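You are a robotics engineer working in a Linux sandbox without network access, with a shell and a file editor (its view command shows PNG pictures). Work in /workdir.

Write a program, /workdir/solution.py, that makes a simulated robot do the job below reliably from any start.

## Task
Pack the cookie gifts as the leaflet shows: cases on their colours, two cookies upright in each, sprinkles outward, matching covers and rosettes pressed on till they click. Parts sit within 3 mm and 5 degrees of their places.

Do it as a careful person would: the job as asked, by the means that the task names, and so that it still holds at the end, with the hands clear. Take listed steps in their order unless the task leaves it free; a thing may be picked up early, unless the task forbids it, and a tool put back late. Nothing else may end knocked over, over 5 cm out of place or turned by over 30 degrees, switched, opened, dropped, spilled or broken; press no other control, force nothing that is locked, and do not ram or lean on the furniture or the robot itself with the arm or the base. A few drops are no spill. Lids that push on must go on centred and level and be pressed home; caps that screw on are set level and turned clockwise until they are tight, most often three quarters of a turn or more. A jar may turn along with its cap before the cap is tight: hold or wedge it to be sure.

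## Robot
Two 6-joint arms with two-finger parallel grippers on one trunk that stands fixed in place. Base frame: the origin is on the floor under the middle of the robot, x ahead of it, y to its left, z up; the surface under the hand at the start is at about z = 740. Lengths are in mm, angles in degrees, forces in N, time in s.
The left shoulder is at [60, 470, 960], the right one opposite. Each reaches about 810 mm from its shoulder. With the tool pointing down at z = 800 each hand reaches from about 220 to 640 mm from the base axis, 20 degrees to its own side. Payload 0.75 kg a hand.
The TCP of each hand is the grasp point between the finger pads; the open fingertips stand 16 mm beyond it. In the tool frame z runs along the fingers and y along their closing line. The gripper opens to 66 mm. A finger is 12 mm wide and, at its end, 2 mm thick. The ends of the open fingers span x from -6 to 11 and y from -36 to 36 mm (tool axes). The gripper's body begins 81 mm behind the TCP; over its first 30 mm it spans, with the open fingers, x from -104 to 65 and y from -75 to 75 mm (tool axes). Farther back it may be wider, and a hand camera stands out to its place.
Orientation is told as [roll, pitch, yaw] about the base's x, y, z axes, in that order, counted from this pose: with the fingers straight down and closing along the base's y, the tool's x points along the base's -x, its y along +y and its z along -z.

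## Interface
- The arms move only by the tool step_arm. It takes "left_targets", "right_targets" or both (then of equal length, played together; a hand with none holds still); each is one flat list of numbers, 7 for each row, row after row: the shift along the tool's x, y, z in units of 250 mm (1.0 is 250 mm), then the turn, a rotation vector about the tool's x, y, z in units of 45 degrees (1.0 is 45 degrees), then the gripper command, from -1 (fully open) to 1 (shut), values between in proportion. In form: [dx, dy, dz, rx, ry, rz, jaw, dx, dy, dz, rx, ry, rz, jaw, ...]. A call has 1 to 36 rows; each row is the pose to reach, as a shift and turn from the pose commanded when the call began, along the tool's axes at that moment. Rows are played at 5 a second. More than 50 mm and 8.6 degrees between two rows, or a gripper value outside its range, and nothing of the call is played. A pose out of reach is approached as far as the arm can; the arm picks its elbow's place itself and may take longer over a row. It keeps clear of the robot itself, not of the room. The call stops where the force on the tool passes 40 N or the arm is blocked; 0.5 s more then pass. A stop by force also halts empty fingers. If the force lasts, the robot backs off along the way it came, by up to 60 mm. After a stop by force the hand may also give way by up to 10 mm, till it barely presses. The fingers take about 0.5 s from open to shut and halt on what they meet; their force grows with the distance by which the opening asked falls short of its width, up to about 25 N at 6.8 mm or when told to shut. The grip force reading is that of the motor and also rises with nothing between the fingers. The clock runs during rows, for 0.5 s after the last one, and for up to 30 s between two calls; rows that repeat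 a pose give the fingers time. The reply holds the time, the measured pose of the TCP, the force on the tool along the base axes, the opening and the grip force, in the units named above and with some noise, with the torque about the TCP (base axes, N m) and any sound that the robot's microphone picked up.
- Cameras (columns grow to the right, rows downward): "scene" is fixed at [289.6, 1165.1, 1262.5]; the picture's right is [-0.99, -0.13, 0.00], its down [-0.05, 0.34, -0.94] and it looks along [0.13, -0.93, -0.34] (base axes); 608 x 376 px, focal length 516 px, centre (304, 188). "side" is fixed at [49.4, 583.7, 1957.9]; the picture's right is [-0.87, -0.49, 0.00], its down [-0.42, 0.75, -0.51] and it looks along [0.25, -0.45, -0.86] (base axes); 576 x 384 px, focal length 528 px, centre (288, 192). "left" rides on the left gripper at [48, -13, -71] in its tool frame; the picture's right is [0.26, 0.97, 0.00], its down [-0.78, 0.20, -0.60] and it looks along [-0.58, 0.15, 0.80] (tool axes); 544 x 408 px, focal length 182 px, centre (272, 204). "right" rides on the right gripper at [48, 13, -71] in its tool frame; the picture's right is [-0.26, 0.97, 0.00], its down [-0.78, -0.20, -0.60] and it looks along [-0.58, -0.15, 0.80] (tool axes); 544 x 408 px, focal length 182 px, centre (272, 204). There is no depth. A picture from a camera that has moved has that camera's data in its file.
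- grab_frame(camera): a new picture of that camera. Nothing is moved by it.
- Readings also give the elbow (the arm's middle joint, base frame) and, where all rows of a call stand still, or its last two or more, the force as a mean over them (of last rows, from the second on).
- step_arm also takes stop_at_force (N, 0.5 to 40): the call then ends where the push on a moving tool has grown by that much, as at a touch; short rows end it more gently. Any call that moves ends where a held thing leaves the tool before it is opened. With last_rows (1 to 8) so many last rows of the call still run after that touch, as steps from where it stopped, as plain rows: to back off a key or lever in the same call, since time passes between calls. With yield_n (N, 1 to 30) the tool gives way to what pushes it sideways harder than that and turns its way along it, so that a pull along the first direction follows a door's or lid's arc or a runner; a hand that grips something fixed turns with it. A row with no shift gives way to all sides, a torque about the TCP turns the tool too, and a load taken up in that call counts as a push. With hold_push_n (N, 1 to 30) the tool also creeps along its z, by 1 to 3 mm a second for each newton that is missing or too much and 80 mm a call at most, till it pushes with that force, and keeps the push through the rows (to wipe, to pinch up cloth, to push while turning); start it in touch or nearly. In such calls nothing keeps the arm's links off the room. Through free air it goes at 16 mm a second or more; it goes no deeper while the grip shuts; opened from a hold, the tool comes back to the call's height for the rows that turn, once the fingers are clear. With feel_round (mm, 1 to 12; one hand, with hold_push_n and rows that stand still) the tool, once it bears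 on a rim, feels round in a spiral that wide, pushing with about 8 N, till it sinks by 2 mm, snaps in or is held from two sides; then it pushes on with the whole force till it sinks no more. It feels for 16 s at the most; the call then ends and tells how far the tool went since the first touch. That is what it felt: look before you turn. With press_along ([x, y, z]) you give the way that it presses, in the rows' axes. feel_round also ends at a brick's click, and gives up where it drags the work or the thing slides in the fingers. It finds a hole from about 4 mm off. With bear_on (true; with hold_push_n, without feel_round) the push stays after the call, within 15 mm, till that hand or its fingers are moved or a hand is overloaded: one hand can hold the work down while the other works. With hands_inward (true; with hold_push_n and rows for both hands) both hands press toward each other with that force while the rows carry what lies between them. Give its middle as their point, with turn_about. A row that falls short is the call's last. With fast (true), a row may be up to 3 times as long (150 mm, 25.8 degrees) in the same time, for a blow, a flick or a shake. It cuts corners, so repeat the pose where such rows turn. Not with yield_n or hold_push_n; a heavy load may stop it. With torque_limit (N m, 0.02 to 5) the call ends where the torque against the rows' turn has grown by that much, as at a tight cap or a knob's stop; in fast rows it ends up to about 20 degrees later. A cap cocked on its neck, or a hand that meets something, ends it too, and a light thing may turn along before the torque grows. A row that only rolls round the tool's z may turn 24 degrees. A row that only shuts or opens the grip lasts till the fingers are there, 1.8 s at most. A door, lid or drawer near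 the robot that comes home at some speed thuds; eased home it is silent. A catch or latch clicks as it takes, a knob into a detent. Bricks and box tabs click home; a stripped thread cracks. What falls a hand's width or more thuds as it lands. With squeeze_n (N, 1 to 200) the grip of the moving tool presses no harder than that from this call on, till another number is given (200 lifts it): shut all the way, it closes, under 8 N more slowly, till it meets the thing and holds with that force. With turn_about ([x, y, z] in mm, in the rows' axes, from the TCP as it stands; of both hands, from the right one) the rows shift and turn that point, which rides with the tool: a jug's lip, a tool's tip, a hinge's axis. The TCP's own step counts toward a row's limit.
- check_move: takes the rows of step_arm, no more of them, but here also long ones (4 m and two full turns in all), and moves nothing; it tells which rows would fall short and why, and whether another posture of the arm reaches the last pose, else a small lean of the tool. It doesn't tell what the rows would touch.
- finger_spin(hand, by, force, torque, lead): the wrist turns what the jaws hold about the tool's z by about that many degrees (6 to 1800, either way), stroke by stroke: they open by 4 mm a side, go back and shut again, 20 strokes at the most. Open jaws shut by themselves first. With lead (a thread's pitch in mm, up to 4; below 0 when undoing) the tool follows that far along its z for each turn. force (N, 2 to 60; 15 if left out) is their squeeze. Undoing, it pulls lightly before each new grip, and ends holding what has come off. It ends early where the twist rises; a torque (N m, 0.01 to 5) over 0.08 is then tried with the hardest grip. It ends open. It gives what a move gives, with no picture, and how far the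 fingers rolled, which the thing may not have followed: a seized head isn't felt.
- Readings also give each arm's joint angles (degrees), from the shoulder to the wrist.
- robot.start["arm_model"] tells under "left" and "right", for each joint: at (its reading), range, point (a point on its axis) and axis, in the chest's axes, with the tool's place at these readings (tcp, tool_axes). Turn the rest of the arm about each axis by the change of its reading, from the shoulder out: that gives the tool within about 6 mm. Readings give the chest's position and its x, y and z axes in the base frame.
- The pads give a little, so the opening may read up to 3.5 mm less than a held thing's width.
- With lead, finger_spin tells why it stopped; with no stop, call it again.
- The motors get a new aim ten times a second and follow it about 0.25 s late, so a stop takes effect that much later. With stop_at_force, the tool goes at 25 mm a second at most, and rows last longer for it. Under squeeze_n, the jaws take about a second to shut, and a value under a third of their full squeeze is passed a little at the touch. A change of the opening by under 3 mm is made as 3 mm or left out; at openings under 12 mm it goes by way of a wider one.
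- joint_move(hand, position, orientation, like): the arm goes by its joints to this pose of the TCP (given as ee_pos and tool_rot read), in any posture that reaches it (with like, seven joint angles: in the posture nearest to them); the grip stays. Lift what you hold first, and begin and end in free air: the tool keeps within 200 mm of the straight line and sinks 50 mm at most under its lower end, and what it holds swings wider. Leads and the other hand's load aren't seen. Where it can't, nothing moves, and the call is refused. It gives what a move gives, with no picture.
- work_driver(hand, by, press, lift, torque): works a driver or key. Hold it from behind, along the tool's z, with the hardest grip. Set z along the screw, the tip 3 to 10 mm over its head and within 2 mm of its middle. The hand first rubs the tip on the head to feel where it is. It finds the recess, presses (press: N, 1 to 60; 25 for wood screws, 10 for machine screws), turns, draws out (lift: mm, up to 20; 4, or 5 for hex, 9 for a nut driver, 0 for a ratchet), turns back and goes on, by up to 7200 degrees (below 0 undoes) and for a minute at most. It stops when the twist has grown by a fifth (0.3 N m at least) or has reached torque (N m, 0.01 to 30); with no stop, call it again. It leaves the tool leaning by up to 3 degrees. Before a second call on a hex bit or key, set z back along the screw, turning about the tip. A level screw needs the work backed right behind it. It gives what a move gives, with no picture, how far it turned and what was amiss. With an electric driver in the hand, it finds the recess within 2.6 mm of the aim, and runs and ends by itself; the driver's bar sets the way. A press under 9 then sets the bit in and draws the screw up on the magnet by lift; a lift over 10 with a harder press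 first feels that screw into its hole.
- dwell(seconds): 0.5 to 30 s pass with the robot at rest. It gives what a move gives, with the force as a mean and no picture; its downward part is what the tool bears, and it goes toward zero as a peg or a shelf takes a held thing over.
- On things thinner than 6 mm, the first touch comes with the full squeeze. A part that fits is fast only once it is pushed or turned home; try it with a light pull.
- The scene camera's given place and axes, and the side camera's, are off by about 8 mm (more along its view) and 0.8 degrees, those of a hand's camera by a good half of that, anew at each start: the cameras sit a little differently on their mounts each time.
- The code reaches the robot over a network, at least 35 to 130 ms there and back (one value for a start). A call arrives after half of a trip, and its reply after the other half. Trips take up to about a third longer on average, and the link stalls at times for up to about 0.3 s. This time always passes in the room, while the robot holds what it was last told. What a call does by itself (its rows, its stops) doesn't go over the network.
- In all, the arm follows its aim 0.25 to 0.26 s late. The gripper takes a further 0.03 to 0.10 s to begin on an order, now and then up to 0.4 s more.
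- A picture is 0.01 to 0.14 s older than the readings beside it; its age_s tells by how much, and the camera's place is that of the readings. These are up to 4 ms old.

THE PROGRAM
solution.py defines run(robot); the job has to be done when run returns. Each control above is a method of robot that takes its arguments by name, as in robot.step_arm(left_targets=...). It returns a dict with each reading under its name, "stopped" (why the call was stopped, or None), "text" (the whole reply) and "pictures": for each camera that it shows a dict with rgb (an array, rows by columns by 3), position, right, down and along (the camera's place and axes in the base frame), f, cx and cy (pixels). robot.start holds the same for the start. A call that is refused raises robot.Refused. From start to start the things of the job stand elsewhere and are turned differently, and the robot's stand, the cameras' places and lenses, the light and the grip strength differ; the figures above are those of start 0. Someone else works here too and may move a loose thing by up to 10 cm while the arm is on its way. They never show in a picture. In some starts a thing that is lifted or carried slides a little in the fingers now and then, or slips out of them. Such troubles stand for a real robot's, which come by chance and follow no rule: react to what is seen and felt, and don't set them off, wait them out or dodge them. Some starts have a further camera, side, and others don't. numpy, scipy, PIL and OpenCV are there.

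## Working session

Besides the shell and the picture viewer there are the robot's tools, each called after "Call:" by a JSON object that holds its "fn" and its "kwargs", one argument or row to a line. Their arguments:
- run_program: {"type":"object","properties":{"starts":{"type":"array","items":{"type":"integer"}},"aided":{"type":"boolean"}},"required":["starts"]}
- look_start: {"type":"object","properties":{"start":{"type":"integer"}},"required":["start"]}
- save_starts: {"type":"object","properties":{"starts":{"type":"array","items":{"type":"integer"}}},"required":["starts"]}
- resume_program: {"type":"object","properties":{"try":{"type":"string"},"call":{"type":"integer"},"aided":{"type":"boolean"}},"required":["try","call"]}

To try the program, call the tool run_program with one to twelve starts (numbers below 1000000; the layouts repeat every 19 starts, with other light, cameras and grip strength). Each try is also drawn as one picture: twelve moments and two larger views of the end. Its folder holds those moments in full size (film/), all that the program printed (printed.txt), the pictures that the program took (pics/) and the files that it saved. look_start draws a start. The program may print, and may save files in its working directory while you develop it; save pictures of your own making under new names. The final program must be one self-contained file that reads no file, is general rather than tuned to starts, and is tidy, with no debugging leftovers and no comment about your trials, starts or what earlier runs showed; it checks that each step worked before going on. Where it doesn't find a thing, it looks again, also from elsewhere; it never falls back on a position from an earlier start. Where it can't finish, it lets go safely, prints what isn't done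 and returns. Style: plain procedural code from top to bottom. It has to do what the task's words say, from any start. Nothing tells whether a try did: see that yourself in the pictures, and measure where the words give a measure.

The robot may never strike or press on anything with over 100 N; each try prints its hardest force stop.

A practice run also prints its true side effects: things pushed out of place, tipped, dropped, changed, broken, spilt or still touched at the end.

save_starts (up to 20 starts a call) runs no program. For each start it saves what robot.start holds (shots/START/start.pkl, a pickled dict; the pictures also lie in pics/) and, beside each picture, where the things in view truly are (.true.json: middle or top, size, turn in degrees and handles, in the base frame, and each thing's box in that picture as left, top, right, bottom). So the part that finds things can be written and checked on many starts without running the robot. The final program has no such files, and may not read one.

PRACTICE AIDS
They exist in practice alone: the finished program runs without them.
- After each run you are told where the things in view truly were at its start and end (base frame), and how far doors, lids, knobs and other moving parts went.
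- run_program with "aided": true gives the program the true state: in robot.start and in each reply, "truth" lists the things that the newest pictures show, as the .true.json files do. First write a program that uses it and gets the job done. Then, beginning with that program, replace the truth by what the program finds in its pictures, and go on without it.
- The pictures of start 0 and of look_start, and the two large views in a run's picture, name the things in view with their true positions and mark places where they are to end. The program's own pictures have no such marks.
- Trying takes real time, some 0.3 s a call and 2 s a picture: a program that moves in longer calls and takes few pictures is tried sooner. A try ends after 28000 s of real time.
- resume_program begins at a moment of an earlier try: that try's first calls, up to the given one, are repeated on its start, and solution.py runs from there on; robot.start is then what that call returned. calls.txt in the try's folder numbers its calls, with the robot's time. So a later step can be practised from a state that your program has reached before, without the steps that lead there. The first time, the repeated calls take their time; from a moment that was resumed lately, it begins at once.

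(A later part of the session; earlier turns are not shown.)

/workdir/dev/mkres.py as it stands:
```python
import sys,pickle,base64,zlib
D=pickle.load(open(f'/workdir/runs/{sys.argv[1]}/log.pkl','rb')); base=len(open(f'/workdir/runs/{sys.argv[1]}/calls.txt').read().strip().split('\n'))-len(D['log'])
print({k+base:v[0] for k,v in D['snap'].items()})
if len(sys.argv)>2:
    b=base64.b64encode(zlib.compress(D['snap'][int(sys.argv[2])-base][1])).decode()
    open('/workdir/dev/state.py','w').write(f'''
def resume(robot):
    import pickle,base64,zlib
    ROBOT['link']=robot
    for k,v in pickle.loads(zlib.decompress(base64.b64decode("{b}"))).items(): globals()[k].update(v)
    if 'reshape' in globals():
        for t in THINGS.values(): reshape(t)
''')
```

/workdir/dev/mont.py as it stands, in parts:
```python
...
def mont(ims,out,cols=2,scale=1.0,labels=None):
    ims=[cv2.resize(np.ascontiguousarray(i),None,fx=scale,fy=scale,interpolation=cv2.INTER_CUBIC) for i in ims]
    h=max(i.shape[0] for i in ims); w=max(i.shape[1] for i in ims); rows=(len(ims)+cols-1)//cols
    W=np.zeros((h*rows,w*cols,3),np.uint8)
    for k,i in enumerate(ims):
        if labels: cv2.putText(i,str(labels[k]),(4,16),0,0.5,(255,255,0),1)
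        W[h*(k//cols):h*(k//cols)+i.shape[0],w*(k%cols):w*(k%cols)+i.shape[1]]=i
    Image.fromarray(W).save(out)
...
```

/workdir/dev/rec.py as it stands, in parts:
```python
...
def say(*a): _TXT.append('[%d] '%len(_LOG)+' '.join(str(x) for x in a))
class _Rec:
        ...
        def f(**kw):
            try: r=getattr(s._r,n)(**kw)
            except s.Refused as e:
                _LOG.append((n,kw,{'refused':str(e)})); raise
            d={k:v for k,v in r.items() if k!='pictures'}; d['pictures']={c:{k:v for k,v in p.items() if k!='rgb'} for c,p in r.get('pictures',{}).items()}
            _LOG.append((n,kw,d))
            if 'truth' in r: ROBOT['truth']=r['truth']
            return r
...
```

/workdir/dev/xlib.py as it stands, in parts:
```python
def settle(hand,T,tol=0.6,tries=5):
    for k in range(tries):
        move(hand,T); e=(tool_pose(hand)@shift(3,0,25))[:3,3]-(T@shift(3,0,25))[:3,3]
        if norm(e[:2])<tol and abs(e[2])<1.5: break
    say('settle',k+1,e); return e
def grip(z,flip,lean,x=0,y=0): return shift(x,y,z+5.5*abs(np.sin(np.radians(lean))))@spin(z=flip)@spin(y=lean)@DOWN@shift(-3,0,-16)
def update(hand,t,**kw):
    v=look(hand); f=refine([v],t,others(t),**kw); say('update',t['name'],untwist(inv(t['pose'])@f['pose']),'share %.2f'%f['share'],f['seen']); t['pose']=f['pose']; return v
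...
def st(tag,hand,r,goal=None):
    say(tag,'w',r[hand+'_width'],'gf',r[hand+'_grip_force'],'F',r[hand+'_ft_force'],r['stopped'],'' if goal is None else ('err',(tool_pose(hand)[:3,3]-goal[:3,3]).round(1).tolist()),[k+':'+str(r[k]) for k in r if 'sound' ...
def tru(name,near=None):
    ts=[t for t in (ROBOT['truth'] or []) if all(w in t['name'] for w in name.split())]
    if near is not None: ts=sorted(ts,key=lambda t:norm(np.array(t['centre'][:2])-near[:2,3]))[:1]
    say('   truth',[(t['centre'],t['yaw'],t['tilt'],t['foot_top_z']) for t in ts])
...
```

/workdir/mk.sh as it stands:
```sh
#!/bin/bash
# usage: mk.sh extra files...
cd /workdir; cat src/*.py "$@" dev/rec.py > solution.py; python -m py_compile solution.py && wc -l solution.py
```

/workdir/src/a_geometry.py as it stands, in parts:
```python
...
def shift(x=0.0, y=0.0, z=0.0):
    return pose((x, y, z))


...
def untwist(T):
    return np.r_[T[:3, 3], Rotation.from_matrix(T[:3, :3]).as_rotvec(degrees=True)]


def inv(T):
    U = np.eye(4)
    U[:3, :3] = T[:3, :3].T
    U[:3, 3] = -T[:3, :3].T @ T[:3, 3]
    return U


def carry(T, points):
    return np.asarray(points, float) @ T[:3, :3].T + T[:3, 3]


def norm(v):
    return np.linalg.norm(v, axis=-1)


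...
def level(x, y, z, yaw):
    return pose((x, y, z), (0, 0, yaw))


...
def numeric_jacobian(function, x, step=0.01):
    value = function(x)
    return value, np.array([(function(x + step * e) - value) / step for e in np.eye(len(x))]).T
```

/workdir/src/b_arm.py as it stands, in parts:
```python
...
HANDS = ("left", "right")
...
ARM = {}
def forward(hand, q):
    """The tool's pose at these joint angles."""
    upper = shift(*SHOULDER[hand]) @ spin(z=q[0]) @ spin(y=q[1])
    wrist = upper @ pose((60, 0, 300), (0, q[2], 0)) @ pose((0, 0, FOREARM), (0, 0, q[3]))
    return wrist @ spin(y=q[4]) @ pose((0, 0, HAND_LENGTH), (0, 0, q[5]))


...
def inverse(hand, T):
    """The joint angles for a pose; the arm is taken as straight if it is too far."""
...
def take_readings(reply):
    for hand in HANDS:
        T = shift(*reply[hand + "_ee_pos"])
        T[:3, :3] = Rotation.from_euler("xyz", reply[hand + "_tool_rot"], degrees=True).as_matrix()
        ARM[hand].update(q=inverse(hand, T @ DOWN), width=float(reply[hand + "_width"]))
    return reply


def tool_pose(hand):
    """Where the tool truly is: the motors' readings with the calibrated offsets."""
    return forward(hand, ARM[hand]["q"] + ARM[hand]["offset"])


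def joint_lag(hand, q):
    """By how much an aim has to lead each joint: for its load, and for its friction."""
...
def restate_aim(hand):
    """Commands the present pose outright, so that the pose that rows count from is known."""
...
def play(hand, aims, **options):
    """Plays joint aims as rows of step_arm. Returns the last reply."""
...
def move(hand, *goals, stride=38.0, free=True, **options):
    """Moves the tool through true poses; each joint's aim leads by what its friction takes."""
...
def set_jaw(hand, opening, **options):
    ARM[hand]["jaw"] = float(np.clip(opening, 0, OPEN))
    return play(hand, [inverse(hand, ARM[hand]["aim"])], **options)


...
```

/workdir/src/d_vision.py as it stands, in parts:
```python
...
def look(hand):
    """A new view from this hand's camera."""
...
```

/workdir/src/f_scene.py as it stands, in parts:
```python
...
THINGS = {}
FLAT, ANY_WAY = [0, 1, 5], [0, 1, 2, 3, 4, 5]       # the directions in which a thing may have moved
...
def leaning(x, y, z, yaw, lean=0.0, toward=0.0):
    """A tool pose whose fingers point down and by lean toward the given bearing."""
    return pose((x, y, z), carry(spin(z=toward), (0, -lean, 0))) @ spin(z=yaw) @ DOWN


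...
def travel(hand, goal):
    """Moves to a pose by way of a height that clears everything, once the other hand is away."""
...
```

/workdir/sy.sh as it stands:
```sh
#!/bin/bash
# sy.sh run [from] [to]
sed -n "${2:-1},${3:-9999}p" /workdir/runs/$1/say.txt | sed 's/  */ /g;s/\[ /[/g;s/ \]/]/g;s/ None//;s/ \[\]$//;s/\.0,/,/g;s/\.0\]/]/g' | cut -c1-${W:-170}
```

Call:
{"fn": "run_program", "kwargs": {
  "starts": [0,6,8]
}}

```text
start 0: the program ran to its end; ended at 334 s after 273 calls; force stops 0; side effects: cg cookie broken; cg cookie broken; cg cookie broken; cg cookie broken; cg cookie broken; picture: runs/011_start0/film.png
truly, at the start (base frame, mm): gift display stand middle [485.0, -20.0, 758.0], turned -90.0 degrees; pink cookie case middle [310.0, -136.0, 760.0], turned 87.0 degrees; gift cookie middle [459.0, 210.0, 780.0], turned -90.0 degrees; gift cookie middle [459.0, -250.0, 780.0], turned -90.0 degrees; red cookie case middle [583.0, -55.0, 760.0], turned -116.0 degrees; gift cookie middle [495.0, 210.0, 780.0], turned -90.0 degrees; gift cookie middle [495.0, -250.0, 780.0], turned -90.0 degrees; teal cookie case middle [387.0, 66.0, 760.0], turned -29.0 degrees; gift cookie middle [531.0, 210.0, 780.0], turned -90.0 degrees; gift cookie middle [531.0, -250.0, 780.0], turned -90.0 degrees; pink striped cover middle [592.0, -382.0, 774.0], turned -45.0 degrees; gold rosette middle [628.0, 270.0, 755.0], turned -71.0 degrees; red striped cover middle [345.0, -309.0, 774.0], turned -42.0 degrees; gold rosette middle [334.0, 349.0, 755.0], turned 25.0 degrees; teal striped cover middle [317.0, -407.0, 774.0], turned -73.0 degrees; gold rosette middle [377.0, 269.0, 755.0], turned 8.0 degrees
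truly, at the end (base frame, mm): gift display stand middle [485.0, -20.0, 758.0], turned -90.0 degrees; pink cookie case middle [310.0, -136.0, 760.0], turned 87.0 degrees; gift cookie middle [-8404.0, 1100.0, -60000.0], turned -88.0 degrees; gift cookie middle [459.0, -247.0, 781.0], turned -93.0 degrees; red cookie case middle [583.0, -55.0, 760.0], turned -116.0 degrees; gift cookie middle [-8404.0, 4100.0, -60000.0], turned -87.0 degrees; gift cookie middle [495.0, -251.0, 780.0], turned -93.0 degrees; teal cookie case middle [387.0, 66.0, 760.0], turned -29.0 degrees; gift cookie middle [-8404.0, 7100.0, -60000.0], turned -89.0 degrees; gift cookie middle [531.0, -254.0, 780.0], turned -93.0 degrees; pink striped cover middle [592.0, -382.0, 774.0], turned -45.0 degrees; gold rosette middle [628.0, 270.0, 755.0], turned -71.0 degrees; red striped cover middle [345.0, -309.0, 774.0], turned -42.0 degrees; gold rosette middle [334.0, 349.0, 755.0], turned 25.0 degrees; teal striped cover middle [317.0, -407.0, 774.0], turned -73.0 degrees; gold rosette middle [377.0, 269.0, 755.0], turned 8.0 degrees

start 6: the program ran to its end; ended at 205 s after 155 calls; force stops 0; side effects: cg cookie broken; cg cookie broken; cg cookie broken; cg cookie broken; cg cookie broken; cg cookie broken; picture: runs/011_start6/film.png
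truly, at the start (base frame, mm): gift display stand middle [491.0, -22.0, 758.0], turned -89.0 degrees; pink cookie case middle [351.0, -278.0, 760.0], turned 77.0 degrees; gift cookie middle [460.0, 208.0, 780.0], turned -89.0 degrees; gift cookie middle [470.0, -252.0, 780.0], turned -89.0 degrees; red cookie case middle [333.0, 218.0, 760.0], turned 43.0 degrees; gift cookie middle [496.0, 208.0, 780.0], turned -89.0 degrees; gift cookie middle [506.0, -252.0, 780.0], turned -89.0 degrees; teal cookie case middle [594.0, 76.0, 760.0], turned 69.0 degrees; gift cookie middle [532.0, 209.0, 780.0], turned -89.0 degrees; gift cookie middle [542.0, -251.0, 780.0], turned -89.0 degrees; pink striped cover middle [379.0, -374.0, 774.0], turned -82.0 degrees; gold rosette middle [352.0, 318.0, 755.0], turned 29.0 degrees; red striped cover middle [627.0, -295.0, 774.0], turned 154.0 degrees; gold rosette middle [609.0, 249.0, 755.0], turned -157.0 degrees; teal striped cover middle [349.0, -479.0, 770.0], turned 174.0 degrees; gold rosette middle [626.0, 337.0, 755.0], turned -45.0 degrees
truly, at the end (base frame, mm): gift display stand middle [491.0, -22.0, 758.0], turned -89.0 degrees; pink cookie case middle [351.0, -278.0, 760.0], turned 77.0 degrees; gift cookie middle [-8404.0, 1100.0, -60000.0], turned -89.0 degrees; gift cookie middle [470.0, -250.0, 781.0], turned -89.0 degrees; red cookie case middle [333.0, 218.0, 760.0], turned 43.0 degrees; gift cookie middle [-8404.0, 4100.0, -60000.0], turned -90.0 degrees; gift cookie middle [504.0, -253.0, 780.0], turned -89.0 degrees; teal cookie case middle [594.0, 76.0, 760.0], turned 69.0 degrees; gift cookie middle [-8404.0, 7100.0, -60000.0], turned -89.0 degrees; gift cookie middle [542.0, -251.0, 780.0],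 turned -89.0 degrees; pink striped cover middle [379.0, -374.0, 774.0], turned -82.0 degrees; gold rosette middle [352.0, 318.0, 755.0], turned 29.0 degrees; red striped cover middle [627.0, -295.0, 774.0], turned 154.0 degrees; gold rosette middle [610.0, 249.0, 755.0], turned -157.0 degrees; teal striped cover middle [350.0, -479.0, 770.0], turned 174.0 degrees; gold rosette middle [626.0, 337.0, 755.0], turned -45.0 degrees

start 8: the program ran to its end; ended at 236 s after 181 calls; force stops 0; side effects: cg cookie broken; cg cookie broken; cg cookie broken; cg cookie broken; cg cookie broken; cg cookie broken; picture: runs/011_start8/film.png
truly, at the start (base frame, mm): gift display stand middle [483.0, -22.0, 758.0], turned -91.0 degrees; pink cookie case middle [318.0, -219.0, 760.0], turned -134.0 degrees; gift cookie middle [460.0, 208.0, 780.0], turned -91.0 degrees; gift cookie middle [455.0, -252.0, 780.0], turned -91.0 degrees; red cookie case middle [345.0, 141.0, 760.0], turned 96.0 degrees; gift cookie middle [496.0, 208.0, 780.0], turned -91.0 degrees; gift cookie middle [491.0, -252.0, 780.0], turned -91.0 degrees; teal cookie case middle [389.0, -31.0, 760.0], turned 178.0 degrees; gift cookie middle [532.0, 208.0, 780.0], turned -91.0 degrees; gift cookie middle [527.0, -252.0, 780.0], turned -91.0 degrees; pink striped cover middle [462.0, -448.0, 774.0], turned 104.0 degrees; gold rosette middle [327.0, 312.0, 755.0], turned 22.0 degrees; red striped cover middle [598.0, -325.0, 774.0], turned -75.0 degrees; gold rosette middle [549.0, 299.0, 755.0], turned -161.0 degrees; teal striped cover middle [595.0, -421.0, 774.0], turned 73.0 degrees; gold rosette middle [619.0, 266.0, 755.0], turned 121.0 degrees
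truly, at the end (base frame, mm): gift display stand middle [483.0, -22.0, 758.0], turned -91.0 degrees; pink cookie case middle [318.0, -219.0, 760.0], turned -134.0 degrees; gift cookie middle [-8404.0, 1100.0, -60000.0], turned -91.0 degrees; gift cookie middle [458.0, -252.0, 781.0], turned -90.0 degrees; red cookie case middle [345.0, 141.0, 760.0], turned 96.0 degrees; gift cookie middle [-8404.0, 4100.0, -60000.0], turned -91.0 degrees; gift cookie middle [493.0, -252.0, 780.0], turned -90.0 degrees; teal cookie case middle [389.0, -31.0, 760.0], turned 178.0 degrees; gift cookie middle [-8404.0, 7100.0, -60000.0], turned -90.0 degrees; gift cookie middle [530.0, -252.0, 780.0], turned -90.0 degrees; pink striped cover middle [462.0, -448.0, 774.0], turned 104.0 degrees; gold rosette middle [327.0, 312.0, 755.0], turned 22.0 degrees; red striped cover middle [598.0, -325.0, 774.0], turned -75.0 degrees; gold rosette middle [549.0, 299.0, 755.0], turned -161.0 degrees; teal striped cover middle [595.0, -421.0, 774.0], turned 73.0 degrees; gold rosette middle [619.0, 266.0, 755.0], turned 121.0 degrees
```

```bash
cd /workdir && for s in 0 6 8; do echo == $s; W=220 ./sy.sh 011_start$s | grep -E "RES|update"; done
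```

```text
== 0
[31] update cookie 5 [1.92 -0.25 0. 0. 0. 2.89] share 0.69 51
[60] RES left 2 7.05 | 7.8/11 7.7/12 8.3/2 7.6/16 7.6/14 8.2/3 7.9/8 | 7.4/0(6.8) CRASH
[63] update cookie 4 [2.13 -1.66 0. 0. 0. 3.33] share 0.63 51
[94] RES left 4 6.9 | 7.6/14 8.3/3 7.6/16 7.6/14 7.4/18 8.2/4 7.6/16 | 7.2/0(8.0) CRASH
[97] update cookie 3 [-1. -1.23 0. 0. 0. 1.2] share 0.51 51
[119] RES left 5 6.3 | 7.9/8 7.7/11 7.7/12 7.7/13 7.7/13 7.0/16 CRASH
[123] update cookie 2 [0.11 -1.49 0. 0. 0. -3.09] share 0.65 51
[166] RES right 2 7.05 | 8.2/3 7.4/16 8.2/3 7.6/16 8.2/3 7.4/16 8.2/3 | 9.4/2 9.4/1 7.6/14 | 7.4/24(7.9) CRASH
[169] update cookie 1 [-0.75 -2.74 0. 0. 0. -3.15] share 0.67 51
[212] RES right 4 6.9 | 8.0/6 7.8/9 7.7/12 7.7/12 7.7/12 7.4/18 8.2/2 | 8.2/4 7.4/16 7.4/18(9.0) | 8.2/4 CRASH
[215] update cookie 0 [-0.74 -2.55 0. 0. 0. -2.92] share 0.53 51
[272] RES right 5 6.3 | 8.2/4 7.8/8 7.8/9 7.4/18 8.3/3 7.9/8 7.8/9 | 7.8/10 7.4/17 7.6/12 | 7.4/17(7.8) 7.6/17 7.7/13 | 7.7/12 7.7/12
== 6
[31] update cookie 2 [0.26 0.02 0. 0. 0. -0.23] share 0.68 50
[44] RES left 2 7.05 | 7.8/11 8.2/2 11.3/0(7.8) CRASH
[47] update cookie 1 [0.9 -0.24 0. 0. 0. -0.58] share 0.60 50
[53] RES left 4 6.9 | 7.1/0(8.0) CRASH
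[56] update cookie 0 [0.81 -0.42 0. 0. 0. -0.03] share 0.62 50
[65] RES left 5 6.3 | 8.0/6 6.5/19 CRASH
[69] update cookie 5 [-0.93 0.17 0. 0. 0. -0.43] share 0.66 50
[102] RES right 2 7.05 | 7.6/15 7.6/17 7.6/17 7.6/17 8.2/3 7.8/11 7.6/14 | 7.3/30 CRASH
[105] update cookie 4 [-2.34 0.06 0. 0. 0. -0.52] share 0.64 50
[142] RES right 4 6.9 | 8.2/5 7.3/21 7.6/19 8.2/4 7.3/21 7.6/19 7.6/15 | 8.2/3 7.3/21 7.3/31(7.8) CRASH
[145] update cookie 3 [-2.24 0.6 0. 0. 0. -0.28] share 0.62 50
[154] RES right 5 6.3 | 8.0/5 7.3/22 CRASH
== 8
[31] update cookie 5 [-0.73 -0.78 0. 0. 0. -0.88] share 0.67 51
[56] RES left 2 7.05 | 7.6/12 7.6/16 7.6/17 7.6/18 8.0/4 7.2/22 8.4/3(8.0) CRASH
[59] update cookie 4 [-1.16 -0.81 0. 0. 0. -0.88] share 0.69 51
[94] RES left 4 6.9 | 8.0/3 7.6/11 7.6/16 7.6/14 7.6/16 7.6/17 7.6/18 | 8.0/4 6.4/0 CRASH
[97] update cookie 3 [1.8 -1.27 0. 0. 0. 1.25] share 0.67 51
[105] RES left 5 6.3 | 7.6/22 CRASH
[109] update cookie 2 [0.08 -0.88 0. 0. 0. 0.13] share 0.67 51
[127] RES right 2 7.05 | 7.6/12(8.0) 7.6/15 7.6/17 8.0/4 7.2/22 CRASH
[130] update cookie 1 [-0.17 -0.52 0. 0. 0. -0.02] share 0.61 51
[163] RES right 4 6.9 | 8.0/3 7.2/22 7.6/19 8.0/4 7.2/22 7.6/19 7.6/19 | 7.2/26 CRASH
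[166] update cookie 0 [0.1 -0.65 0. 0. 0. 0.25] share 0.66 50
[180] RES right 5 6.3 | 7.6/18 8.0/3 7.2/20 CRASH
```

```bash
cd /workdir && python dev/mkres.py 011_start6 28 && cat > dev/x5.py <<'E'

def run(robot):
    resume(robot); take_readings(robot.start)
    for h in HANDS: ARM[h]['jaw']=22; restate_aim(h); set_jaw(h,22,squeeze_n=200)
    h='left'; W=lambda a: set_jaw(h,a)[h+'_width']
    say('reset?',[(a,W(a)) for a in (66,30,13,0,30,13,66,13,30,22,30,22)])
    say('scan',[(a,W(30),W(a)) for a in np.arange(15,4.9,-.5).tolist()])
    say('open',[(a,W(0),W(a)) for a in (4,5,6,7,8,9,10,11,12,13,14)])
    h='right'; K=THINGS['cookie 4']; K['free']=FLAT; g=grip(38,0,0)
    travel(h,K['pose']@g@shift(z=-30)); update(h,K); move(h,K['pose']@g,stride=10); G=K['pose']@g
    for dy in (0,1.5,-1.5,3):
        for frm in (13,22):
            e=settle(h,G@shift(y=dy),0.5,3); o=[]
            for ask in (8,7.4,6.9,6.5,6.2,5.8):
                w0=set_jaw(h,frm); r=set_jaw(h,ask); r2=robot.dwell(seconds=.5); take_readings(r2)
                o.append('%.1f>%.1f:%.1f/%.0f'%(w0[h+'_width'],ask,r2[h+'_width'],r2[h+'_grip_force'])+('' if abs(r[h+'_width']-r2[h+'_width'])<.3 else '(%.1f)'%r[h+'_width'])+'y%.1f'%(inv(G)@tool_pose(h))[1,3])
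            set_jaw(h,22); say('RES',dy,' '.join(o))
E
./mk.sh dev/xlib.py dev/state.py dev/x5.py
```

```text
{28: 'found'}
857 solution.py
```

Call:
{"fn": "resume_program", "kwargs": {
  "try": "runs/011_start6",
  "call": 155
}}

```text
start 6: the program ran to its end; ended at 452 s after 256 calls; force stops 0; side effects: cg cookie broken; cg cookie broken; cg cookie broken; cg cookie broken; cg cookie broken; cg cookie broken; picture: runs/012_start6/film.png
truly, at the start (base frame, mm): gift display stand middle [491.0, -22.0, 758.0], turned -89.0 degrees; pink cookie case middle [351.0, -278.0, 760.0], turned 77.0 degrees; gift cookie middle [460.0, 208.0, 780.0], turned -89.0 degrees; gift cookie middle [470.0, -252.0, 780.0], turned -89.0 degrees; red cookie case middle [333.0, 218.0, 760.0], turned 43.0 degrees; gift cookie middle [496.0, 208.0, 780.0], turned -89.0 degrees; gift cookie middle [506.0, -252.0, 780.0], turned -89.0 degrees; teal cookie case middle [594.0, 76.0, 760.0], turned 69.0 degrees; gift cookie middle [532.0, 209.0, 780.0], turned -89.0 degrees; gift cookie middle [542.0, -251.0, 780.0], turned -89.0 degrees; pink striped cover middle [379.0, -374.0, 774.0], turned -82.0 degrees; gold rosette middle [352.0, 318.0, 755.0], turned 29.0 degrees; red striped cover middle [627.0, -295.0, 774.0], turned 154.0 degrees; gold rosette middle [609.0, 249.0, 755.0], turned -157.0 degrees; teal striped cover middle [349.0, -479.0, 770.0], turned 174.0 degrees; gold rosette middle [626.0, 337.0, 755.0], turned -45.0 degrees
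truly, at the end (base frame, mm): gift display stand middle [491.0, -22.0, 758.0], turned -89.0 degrees; pink cookie case middle [351.0, -278.0, 760.0], turned 77.0 degrees; gift cookie middle [-8404.0, 1100.0, -60000.0], turned -89.0 degrees; gift cookie middle [468.0, -250.0, 781.0], turned -89.0 degrees; red cookie case middle [333.0, 218.0, 760.0], turned 43.0 degrees; gift cookie middle [-8404.0, 4100.0, -60000.0], turned -90.0 degrees; gift cookie middle [503.0, -251.0, 780.0], turned -90.0 degrees; teal cookie case middle [594.0, 76.0, 760.0], turned 69.0 degrees; gift cookie middle [-8404.0, 7100.0, -60000.0], turned -89.0 degrees; gift cookie middle [540.0, -252.0, 781.0], turned -90.0 degrees; pink striped cover middle [379.0, -374.0, 774.0], turned -82.0 degrees; gold rosette middle [352.0, 318.0, 755.0], turned 29.0 degrees; red striped cover middle [628.0, -295.0, 774.0], turned 154.0 degrees; gold rosette middle [610.0, 249.0, 755.0], turned -157.0 degrees; teal striped cover middle [350.0, -479.0, 770.0], turned 175.0 degrees; gold rosette middle [626.0, 337.0, 755.0], turned -45.0 degrees
```

```bash
cd /workdir && W=900 ./sy.sh 012_start6
```

```text
[16] reset? [(66, 65.9), (30, 30.0), (13, 13.0), (0, 0.0), (30, 30.0), (13, 13.0), (66, 65.9), (13, 13.0), (30, 30.0), (22, 22.1), (30, 30.0), (22, 22.1)]
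[58] scan [(15, 30, 14.9), (14.5, 30, 14.9), (14, 30, 14.1), (13.5, 30, 14.1), (13, 30, 13.0), (12.5, 30, 12.0), (12, 30, 12.0), (11.5, 30, 10.9), (11, 30, 10.9), (10.5, 30, 10.1), (10, 30, 10.1), (9.5, 30, 10.1), (9, 30, 8.0), (8.5, 30, 8.0), (8, 30, 8.0), (7.5, 30, 8.0), (7, 30, 6.1), (6.5, 30, 6.1), (6, 30, 6.1), (5.5, 30, 6.1), (5, 30, 6.1)]
[80] open [(4, 0, 4.0), (5, 0, 6.1), (6, 0, 6.1), (7, 0, 6.1), (8, 0, 8.0), (9, 0, 10.1), (10, 0, 10.1), (11, 0, 10.9), (12, 0, 12.0), (13, 0, 13.0), (14, 0, 14.1)]
[82] update cookie 4 [-2.65 1.09 0. 0. 0. -1.06] share 0.62 50
[84] settle 1 [-0.36 0.24 -1.28]
[103] RES 0 13.4>8.0:8.8/0y0.2 12.8>7.4:8.2/4y0.1 13.0>6.9:8.0/6y-0.1 13.0>6.5:8.0/6y-1.2 13.0>6.2:7.3/24y-0.9 13.4>5.8:7.3/22y-1.1
[106] settle 3 [-0.13 -0.71 -0.27]
[125] RES 0 22.5>8.0:8.8/0y-0.8 21.8>7.4:8.2/5y-0.1 22.1>6.9:8.0/5y0.1 22.1>6.5:8.0/6y0.2 22.1>6.2:7.3/24y-0.7 22.5>5.8:7.3/23y-0.6
[128] settle 3 [-0.2 -0.1 -1.1]
[147] RES 1.5 13.4>8.0:7.6/18(11.5)y3.0 11.5>7.4:8.2/3y2.9 13.2>6.9:8.0/5y2.9 13.0>6.5:8.0/6y2.9 13.0>6.2:7.3/23y2.9 13.4>5.8:7.3/24y3.0
[149] settle 2 [0.12 -0.08 -0.4]
[168] RES 1.5 22.5>8.0:8.8/0y0.6 21.8>7.4:8.2/4y0.8 22.1>6.9:8.0/5y0.7 22.1>6.5:8.0/6y0.8 22.1>6.2:7.3/24y1.5 22.5>5.8:7.3/23y0.6
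[171] settle 3 [0.11 0.06 0.5]
[190] RES -1.5 13.4>8.0:8.2/3(11.3)y-1.8 13.0>7.4:8.2/4y-3.3 13.0>6.9:8.0/6y-3.3 13.0>6.5:8.0/6y-3.4 13.0>6.2:7.3/24y-2.2 13.4>5.8:7.3/23y-2.4
[193] settle 3 [2.84 0.85 7.84]
[212] RES -1.5 22.5>8.0:14.1/1(7.6)y-3.6 21.4>7.4:8.2/3y-3.5 22.3>6.9:8.0/5y-3.5 22.1>6.5:8.0/6y-3.4 22.1>6.2:7.3/24y-3.5 22.5>5.8:7.3/23y-3.0
[215] settle 3 [2.4 0.41 2.09]
[234] RES 3 13.4>8.0:8.2/3(7.6)y2.3 13.2>7.4:8.2/4(7.3)y2.2 13.0>6.9:8.0/6y2.3 13.0>6.5:8.0/6y2.3 13.0>6.2:7.3/24y2.4 13.4>5.8:7.3/23y2.4
[237] settle 3 [0.36 0.76 0.9]
[256] RES 3 22.5>8.0:8.8/0y2.7 21.8>7.4:8.2/4y3.0 22.1>6.9:8.0/6y3.1 22.1>6.5:8.0/6y3.1 22.1>6.2:7.3/24y3.1 22.5>5.8:7.3/24y3.1
```

```bash
cd /workdir && rm -f tmp/cal.pkl && cat dev/e4.py | head -40; ls runs/005_start0/pics/*.png | wc -l; cat dev/mont.py; python - <<'E'
import json,glob
for t in json.load(open(glob.glob('/workdir/shots/0/pics/*side.true.json')[0]))['things']:
    if 'rosette' in t['name'] or 'pink' in t['name'] or 'stand' in t['name']: print({k:v for k,v in t.items() if k!='box'})
print([k for k in json.load(open(glob.glob('/workdir/shots/0/pics/*side.true.json')[0]))])
E
```

```text
def raw(h,rows,tag,**kw):
    r=S.robot.step_arm(**{h+'_targets':[float(x) for row in rows for x in row]},**kw); S.r=r; note(tag,r); return r
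def show(tag,r,h='left'):
    p,R=pose(r,h); print(tag,'t',r['time'],p,r[h+'_tool_rot'],'F',r[h+'_ft_force'],r['stopped'],{k:v for k,v in r.items() if k not in S.keys})
def cmdpos(h='left'):
    # where the commanded wrist is, from how far three long moves fall short
    import re; p,R=pose(S.r,h); w0=p-LT*R[:,2]-shoulder(h); D=[];Y=[]
    for d in([700,0,0],[0,-700,0],[500,-500,400.],[500,-500,-200.]):
        t=S.robot.check_move(**{h+'_targets':[float(x) for x in R.T@d/250]+[0,0,0,S.jaw[h]]})['text']; m=re.search(r'short by ([\d.]+) mm',t); D.append(float(m.group(1)) if m else t)
    print('    short',D,'if at reading',[round(float(np.linalg.norm(w0+d)-605.9),1) for d in np.array([[700,0,0],[0,-700,0],[500,-500,400.],[500,-500,-200.]])])
def run(robot):
    init(robot); h='left'; np.set_printoptions(precision=1,suppress=True)
    try:
        r=move(h,[400,170,850],rpy2R([0,0,0]),jaw=1); S.keys=set(r); cmdpos()
        for i in range(4): show('still',raw(h,[[0,0,0,0,0,0,1]],'still'))
        for i in range(2): r=robot.dwell(seconds=3); S.r=r; show('dwell',r)
        r=robot.joint_move(hand=h,position=[360,170,820],orientation=[0,0,0]); S.r=r; show('jm',r); cmdpos()
        show('still',raw(h,[[0,0,0,0,0,0,1]],'still'))
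        r=robot.joint_move(hand=h,position=r['left_ee_pos'],orientation=r['left_tool_rot']); S.r=r; show('jm',r); cmdpos()
        show('stop',raw(h,[[0,0,i*5/250,0,0,0,1] for i in range(1,18)],'stop',stop_at_force=5)); cmdpos()
        for i in range(2): show('still',raw(h,[[0,0,0,0,0,0,1]]*2,'still'))
        show('up',raw(h,[[0,0,-10/250,0,0,0,1]]*2,'up')); cmdpos()
        show('push',raw(h,[[0,0,0,0,0,0,1]]*10,'push',hold_push_n=5)); cmdpos()
        show('push',raw(h,[[0,0,0,0,0,0,1]]*15,'push',hold_push_n=25)); cmdpos()
        show('still',raw(h,[[0,0,0,0,0,0,1]]*2,'still'))
        show('up',raw(h,[[0,0,-30/250,0,0,0,1]]*2,'up')); cmdpos()
        for i in range(8): show('down',raw(h,[[0,0,8/250,0,0,0,1]]*2,'down'))
    finally: save()
4
import sys,pickle,numpy as np,cv2
from PIL import Image
def mont(ims,out,cols=2,scale=1.0,labels=None):
    ims=[cv2.resize(np.ascontiguousarray(i),None,fx=scale,fy=scale,interpolation=cv2.INTER_CUBIC) for i in ims]
    h=max(i.shape[0] for i in ims); w=max(i.shape[1] for i in ims); rows=(len(ims)+cols-1)//cols
    W=np.zeros((h*rows,w*cols,3),np.uint8)
    for k,i in enumerate(ims):
        if labels: cv2.putText(i,str(labels[k]),(4,16),0,0.5,(255,255,0),1)
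        W[h*(k//cols):h*(k//cols)+i.shape[0],w*(k%cols):w*(k%cols)+i.shape[1]]=i
    Image.fromarray(W).save(out)
if __name__=='__main__':
    L=pickle.load(open(sys.argv[1]+'/log.pkl','rb')); idx=[int(a) for a in sys.argv[2].split(',')]
    sc=float(sys.argv[3]); cols=int(sys.argv[4]); crop=[int(a) for a in sys.argv[5].split(',')] if len(sys.argv)>5 else None
    ims=[list(L[i]['pictures'].values())[0]['rgb'] for i in idx]
    if crop: ims=[i[crop[1]:crop[3],crop[0]:crop[2]] for i in ims]
    mont(ims,'/workdir/tmp/a.png',cols,sc,[f"{i} {L[i]['tag']}" for i in idx])
{'name': 'gift display stand', 'centre': [485.0, -20.0, 758.0], 'size': [290.0, 84.0, 20.0], 'yaw': -90.0, 'tilt': 0, 'foot_top_z': [748.0, 768.0]}
{'name': 'pink cookie case', 'centre': [310.0, -136.0, 760.0], 'size': [71.0, 51.0, 24.0], 'yaw': 87.0, 'tilt': 0, 'foot_top_z': [748.0, 772.0]}
{'name': 'pink striped cover', 'centre': [592.0, -382.0, 774.0], 'size': [71.0, 51.0, 52.0], 'yaw': -45.0, 'tilt': 0, 'foot_top_z': [748.0, 800.0]}
{'name': 'gold rosette', 'centre': [628.0, 270.0, 755.0], 'size': [34.0, 34.0, 15.0], 'yaw': -71.0, 'tilt': 0, 'foot_top_z': [748.0, 763.0]}
{'name': 'gold rosette', 'centre': [334.0, 349.0, 755.0], 'size': [34.0, 34.0, 15.0], 'yaw': 25.0, 'tilt': 0, 'foot_top_z': [748.0, 763.0]}
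{'name': 'gold rosette', 'centre': [377.0, 269.0, 755.0], 'size': [34.0, 34.0, 15.0], 'yaw': 8.0, 'tilt': 0, 'foot_top_z': [748.0, 763.0]}
['time_s', 'things']
```

```bash
cd /workdir && python dev/mkres.py 011_start0 28 && cat > dev/x6.py <<'E'

def trim(hand, goal, point, tol=0.3, tries=5):
    arm = ARM[hand]; o=[]
    def miss(q):
        T = forward(hand, q + arm["offset"])
        return np.r_[(carry(goal, point) - carry(T, point))[:2], 0.5 * untwist(goal @ inv(T))[5]]
    aim = arm["q"] + joint_lag(hand, arm["q"])[0]
    aim[3:] = inverse(hand, arm["aim"])[3:]
    for _ in range(tries):
        error, slopes = numeric_jacobian(miss, arm["q"]); o.append(error.round(1).tolist())
        if norm(error) < tol: break
        step = -np.linalg.solve(slopes[:, 3:], error)
        q0=arm['q']
        sag,fr=joint_lag(hand, arm["q"]); way=np.where(abs(step)>.03,np.sign(step),0)
        aim[3:] = arm['q'][3:]+step+sag[3:]+way*fr[3:]
        play(hand, [aim, aim]); o.append(('want',step.round(2).tolist(),'got',(arm['q']-q0).round(2).tolist()))
    say('trim',o)

def run(robot):
    resume(robot); h='left'
    R=min([t for t in THINGS.values() if t['kind']=='rosette'],key=lambda t:t['pose'][0,3]); R['free']=FLAT
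    g=grip(2,0,0); P=level(*R['pose'][:3,3],0)
    set_jaw(h,50)
    for b in(55,25): travel(h,P@g@shift(z=-b)); update(h,R); P=level(*R['pose'][:3,3],0)
    move(h,P@g,stride=8); trim(h,P@g,(3,0,16)); look(h); tru('rosette',P)
    st('shut',h,set_jaw(h,0,squeeze_n=200)); look(h); tru('rosette',P)
    move(h,shift(z=40)@P@g,stride=8); look(h); tru('rosette',P)
    move(h,shift(z=1)@P@g,stride=8); set_jaw(h,50); look(h); tru('rosette',P)
    move(h,shift(z=30)@P@g,stride=8)
    for lean,yaw in((25,0),(40,60),(-20,120)):
        travel(h,P@grip(15,yaw,lean)@shift(z=-10)); look(h)
    rng=np.random.default_rng(0)
    for k in range(6):
        G=leaning(345+rng.normal()*10,(92,0,-92)[k%3],850,90,(0,0,14)[k%3],-90); travel(h,shift(z=30)@G); move(h,G,stride=8); trim(h,G,(3,0,25))
        play(h,[inverse(h,ARM[h]['aim'])]*10); say(' creep',(carry(tool_pose(h),(3,0,25))-carry(G,(3,0,25))).round(1))
        G2=shift(z=-12)@G; move(h,G2,stride=3); say(' down',(carry(tool_pose(h),(3,0,25))-carry(G2,(3,0,25))).round(1))
    travel(h,leaning(420,215,850,180,-10,0)); look(h); travel(h,leaning(520,215,850,0,0,0)); look(h)
    travel(h,leaning(500,200,900,180,10,0)); look(h)
    h='right'; C=THINGS['red cover']; P=C['pose']; g=grip(20,0,0)
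    for b in(55,25): travel(h,C['pose']@g@shift(z=-b)); update(h,C)
    move(h,C['pose']@g,stride=8); trim(h,C['pose']@g,(3,0,16)); look(h); tru('red cover')
    st('shut',h,set_jaw(h,0,squeeze_n=200)); move(h,shift(z=40)@C['pose']@g,stride=8); look(h); tru('red cover')
E
./mk.sh dev/xlib.py dev/state.py dev/x6.py
```

```text
{28: 'found'}
882 solution.py
```

Call:
{"fn": "resume_program", "kwargs": {
  "try": "runs/011_start0",
  "call": 28,
  "aided": true
}}

```text
start 0: the program ran to its end; ended at 215 s after 87 calls; force stops 0; side effects: cg cover red is still touched; picture: runs/013_start0/film.png
truly, at the start (base frame, mm): gift display stand middle [485.0, -20.0, 758.0], turned -90.0 degrees; pink cookie case middle [310.0, -136.0, 760.0], turned 87.0 degrees; gift cookie middle [459.0, 210.0, 780.0], turned -90.0 degrees; gift cookie middle [459.0, -250.0, 780.0], turned -90.0 degrees; red cookie case middle [583.0, -55.0, 760.0], turned -116.0 degrees; gift cookie middle [495.0, 210.0, 780.0], turned -90.0 degrees; gift cookie middle [495.0, -250.0, 780.0], turned -90.0 degrees; teal cookie case middle [387.0, 66.0, 760.0], turned -29.0 degrees; gift cookie middle [531.0, 210.0, 780.0], turned -90.0 degrees; gift cookie middle [531.0, -250.0, 780.0], turned -90.0 degrees; pink striped cover middle [592.0, -382.0, 774.0], turned -45.0 degrees; gold rosette middle [628.0, 270.0, 755.0], turned -71.0 degrees; red striped cover middle [345.0, -309.0, 774.0], turned -42.0 degrees; gold rosette middle [334.0, 349.0, 755.0], turned 25.0 degrees; teal striped cover middle [317.0, -407.0, 774.0], turned -73.0 degrees; gold rosette middle [377.0, 269.0, 755.0], turned 8.0 degrees
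truly, at the end (base frame, mm): gift display stand middle [485.0, -20.0, 758.0], turned -90.0 degrees; pink cookie case middle [310.0, -136.0, 760.0], turned 87.0 degrees; gift cookie middle [459.0, 210.0, 780.0], turned -90.0 degrees; gift cookie middle [459.0, -250.0, 780.0], turned -90.0 degrees; red cookie case middle [583.0, -55.0, 760.0], turned -116.0 degrees; gift cookie middle [495.0, 210.0, 780.0], turned -90.0 degrees; gift cookie middle [495.0, -250.0, 780.0], turned -90.0 degrees; teal cookie case middle [387.0, 66.0, 760.0], turned -29.0 degrees; gift cookie middle [531.0, 210.0, 780.0], turned -90.0 degrees; gift cookie middle [531.0, -250.0, 780.0], turned -90.0 degrees; pink striped cover middle [592.0, -382.0, 774.0], turned -45.0 degrees; gold rosette middle [628.0, 270.0, 755.0], turned -71.0 degrees; red striped cover middle [344.0, -310.0, 813.0], turned -42.0 degrees; gold rosette middle [333.0, 350.0, 755.0], turned 24.0 degrees; teal striped cover middle [317.0, -407.0, 774.0], turned -73.0 degrees; gold rosette middle [377.0, 269.0, 755.0], turned 8.0 degrees
```

```bash
cd /workdir && W=520 ./sy.sh 013_start0; ls runs/013_start0/pics/*.png | tr '\n' ' ' | sed 's#runs/013_start0/pics/##g'; cat > dev/pm.py <<'E'
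# pm.py run out cols scale crop ids...
import sys,glob,cv2
sys.path.insert(0,'/workdir/dev'); from mont import mont
run,cols,sc=sys.argv[1],int(sys.argv[2]),float(sys.argv[3]); c=[int(x) for x in sys.argv[4].split(',')]
fs=sorted(glob.glob(f'/workdir/runs/{run}/pics/*.png')); fs=[f for i in sys.argv[5:] for f in fs if int(f.split('/')[-1].split('_')[0])==int(i)]
mont([cv2.imread(f)[c[1]:c[3],c[0]:c[2],::-1] for f in fs],'/workdir/tmp/a.png',cols,sc,[f.split('/')[-1][:-4] for f in fs])
E
```

```text
[4] update rosette 2 [-0.53 2.04 0. 0. 0. -0.] share 0.50 52
[6] update rosette 2 [-0.28 0.53 0. 0. 0. -0.] share 0.35 52
[8] trim [[0.2, 0.3, -0], ('want', [0.21, -0.01, -0.14], 'got', [0.05, 0.05, -0.05, 0.18, 0.04, -0.1]), [-0.2, -0.2, -0]]
[9] truth [([334, 349, 755], 25, 0, [748, 763])]
[10] shut w 32.4 gf 25.6 F [-0.5, 0, 0.5]
[11] truth [([334, 348, 757], 24, 3, [749, 766])]
[13] truth [([334, 349, 797], 24, 3, [788, 806])]
[16] truth [([333, 350, 755], 24, 0, [748, 763])]
[27] trim [[0.9, 0.1, -0.1], ('want', [0.23, -0.11, 0.09], 'got', [-0.02, -0.04, 0.14, 0.19, -0.25, 0.19]), [0.4, -0, 0], ('want', [0.09, -0.06, -0.14], 'got', [-0.03, 0.04, -0.06, 0.15, 0.04, -0.09]), [0.1, -0.1, 0.1]]
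[28] creep [0. -0.2 -0.2]
[29] down [-0.1 -0.4 0.8]
[32] trim [[0.9, 0.8, 0.1], ('want', [0.31, 0.06, -0.29], 'got', [-0, 0.06, 0.16, 0.28, -0.14, -0.37]), [0.2, -0.1, -0]]
[33] creep [-0.2 0.1 -0.5]
[34] down [-0.7 -0.3 -0.7]
[41] trim [[1.4, -0.8, -0], ('want', [0.2, -0.37, 0.07], 'got', [0, 0.24, 0.8, 0.1, -0.87, 0.02]), [1.2, -1.5, -0.1], ('want', [0.07, -0.5, 0.17], 'got', [-0.02, -0.05, -0.14, 0.2, -0.81, 0.46]), [-1.2, 1.5, 0.1], ('want', [-0.06, 0.5, -0.34], 'got', [0.01, 0.09, -0.24, -0.09, 0.47, -0.25]), [-0.4, 0.8, 0], ('want', [0.01, 0.23, -0.1], 'got', [0.01, -0.09, 0.18, -0, -0.09, 0.01]), [-0.4, 0.6, 0], ('want', [-0.02, 0.18, -0.08], 'got', [0, -0.01, -0.03, 0, 0.03, -0])]
[42] creep [0.4 -0.6 -4.1]
[43] down [-0.5 1.2 -0.9]
[47] trim [[-1.7, -1.5, -0], ('want', [-0.64, -0.05, 0.3], 'got', [-0.03, 0.04, 0.03, -0.52, -0.31, 0.07]), [-0.6, 0.5, -0.1], ('want', [-0.04, 0.2, 0.16], 'got', [0, -0.01, -0, -0.02, 0.15, 0.02]), [-0.2, 0.1, -0.1]]
[48] creep [0.3 -0.1 -0.6]
[49] down [1. 0.7 -1.4]
[56] trim [[0.6, 0.1, 0], ('want', [0.16, -0.06, -0.1], 'got', [0.02, 0.02, 0.03, 0.3, -0.36, 0.03]), [-1, 0.5, 0.1], ('want', [-0.17, 0.24, -0.11], 'got', [0, 0.03, -0.07, -0.01, 0.08, -0.39]), [-1.1, 0.5, -0.1], ('want', [-0.17, 0.24, 0.28], 'got', [0.02, -0.01, 0.02, -0.44, -0.01, 0.71]), [0.3, 1.2, 0.2], ('want', [0.23, 0.23, -0.4], 'got', [0.02, -0.03, -0.34, 0.24, 0.59, -0.29]), [-0.4, 0.3, 0], ('want', [-0.05, 0.12, -0.08], 'got', [-0.03, 0.01, 0.03, 0.14, -0.01, -0.06])]
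[57] creep [0.3 0.1 1.]
[58] down [0.3 -0.1 -0.3]
[65] trim [[2.2, -2.3, 0.1], ('want', [0.18, -0.8, -0.18], 'got', [-0.01, -0.14, 1.11, 0.29, -1.37, -0.36]), [0.7, -2.1, -0.1], ('want', [-0.12, -0.57, 0.32], 'got', [-0.02, 0.05, -0.66, -0.03, -0.38, 0.5]), [-1, 1.6, 0.1], ('want', [-0.01, 0.49, -0.3], 'got', [-0, 0.06, 0.16, 0.06, 0.49, -0.36]), [0.2, -0.8, -0], ('want', [-0.07, -0.21, 0.09], 'got', [0.03, -0.18, 0.04, 0.02, -0.35, 0.09]), [-1, 0.4, -0], ('want', [-0.17, 0.22, 0.03], 'got', [0.02, -0.02, 0.08, -0.06, -0.14, 0.03])]
[66] creep [1.1 -0.3 -7.1]
[67] down [-1.4 1.8 -1.5]
[79] update red cover [0.75 0.7 -1.58 3.77 -0.77 -0.52] share 0.77 104
[81] update red cover [0.3 -2.66 -0.95 -2.5 0.15 0.67] share 0.77 104
[83] trim [[-0.7, 1.8, -0.1], ('want', [0.87, -0.07, -0.44], 'got', [0.05, 0.03, -0.02, 0.79, -0.06, -0.49]), [0.1, -0.1, -0.1]]
[84] truth [([345, -309, 774], -42, 0, [748, 800])]
[85] shut w 46.6 gf 24.9 F [2.1, 1.1, 0.7]
[87] truth [([344, -310, 813], -42, 1, [787, 840])]
036_right.png 041_left.png 044_left.png 047_left.png 049_left.png 052_left.png 055_left.png 059_left.png 062_left.png 065_left.png 123_left.png 127_left.png 131_left.png 135_right.png 137_right.png 140_right.png 143_right.png 
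```

```bash
cd /workdir && python dev/pm.py 013_start0 3 2.6 170,70,390,250 41 44 47 49 52 55 59 62 65 && cp tmp/a.png tmp/b.png && python dev/pm.py 013_start0 3 1.0 0,0,544,408 123 127 131 135 137 140 143
```

```text
(no output)
```

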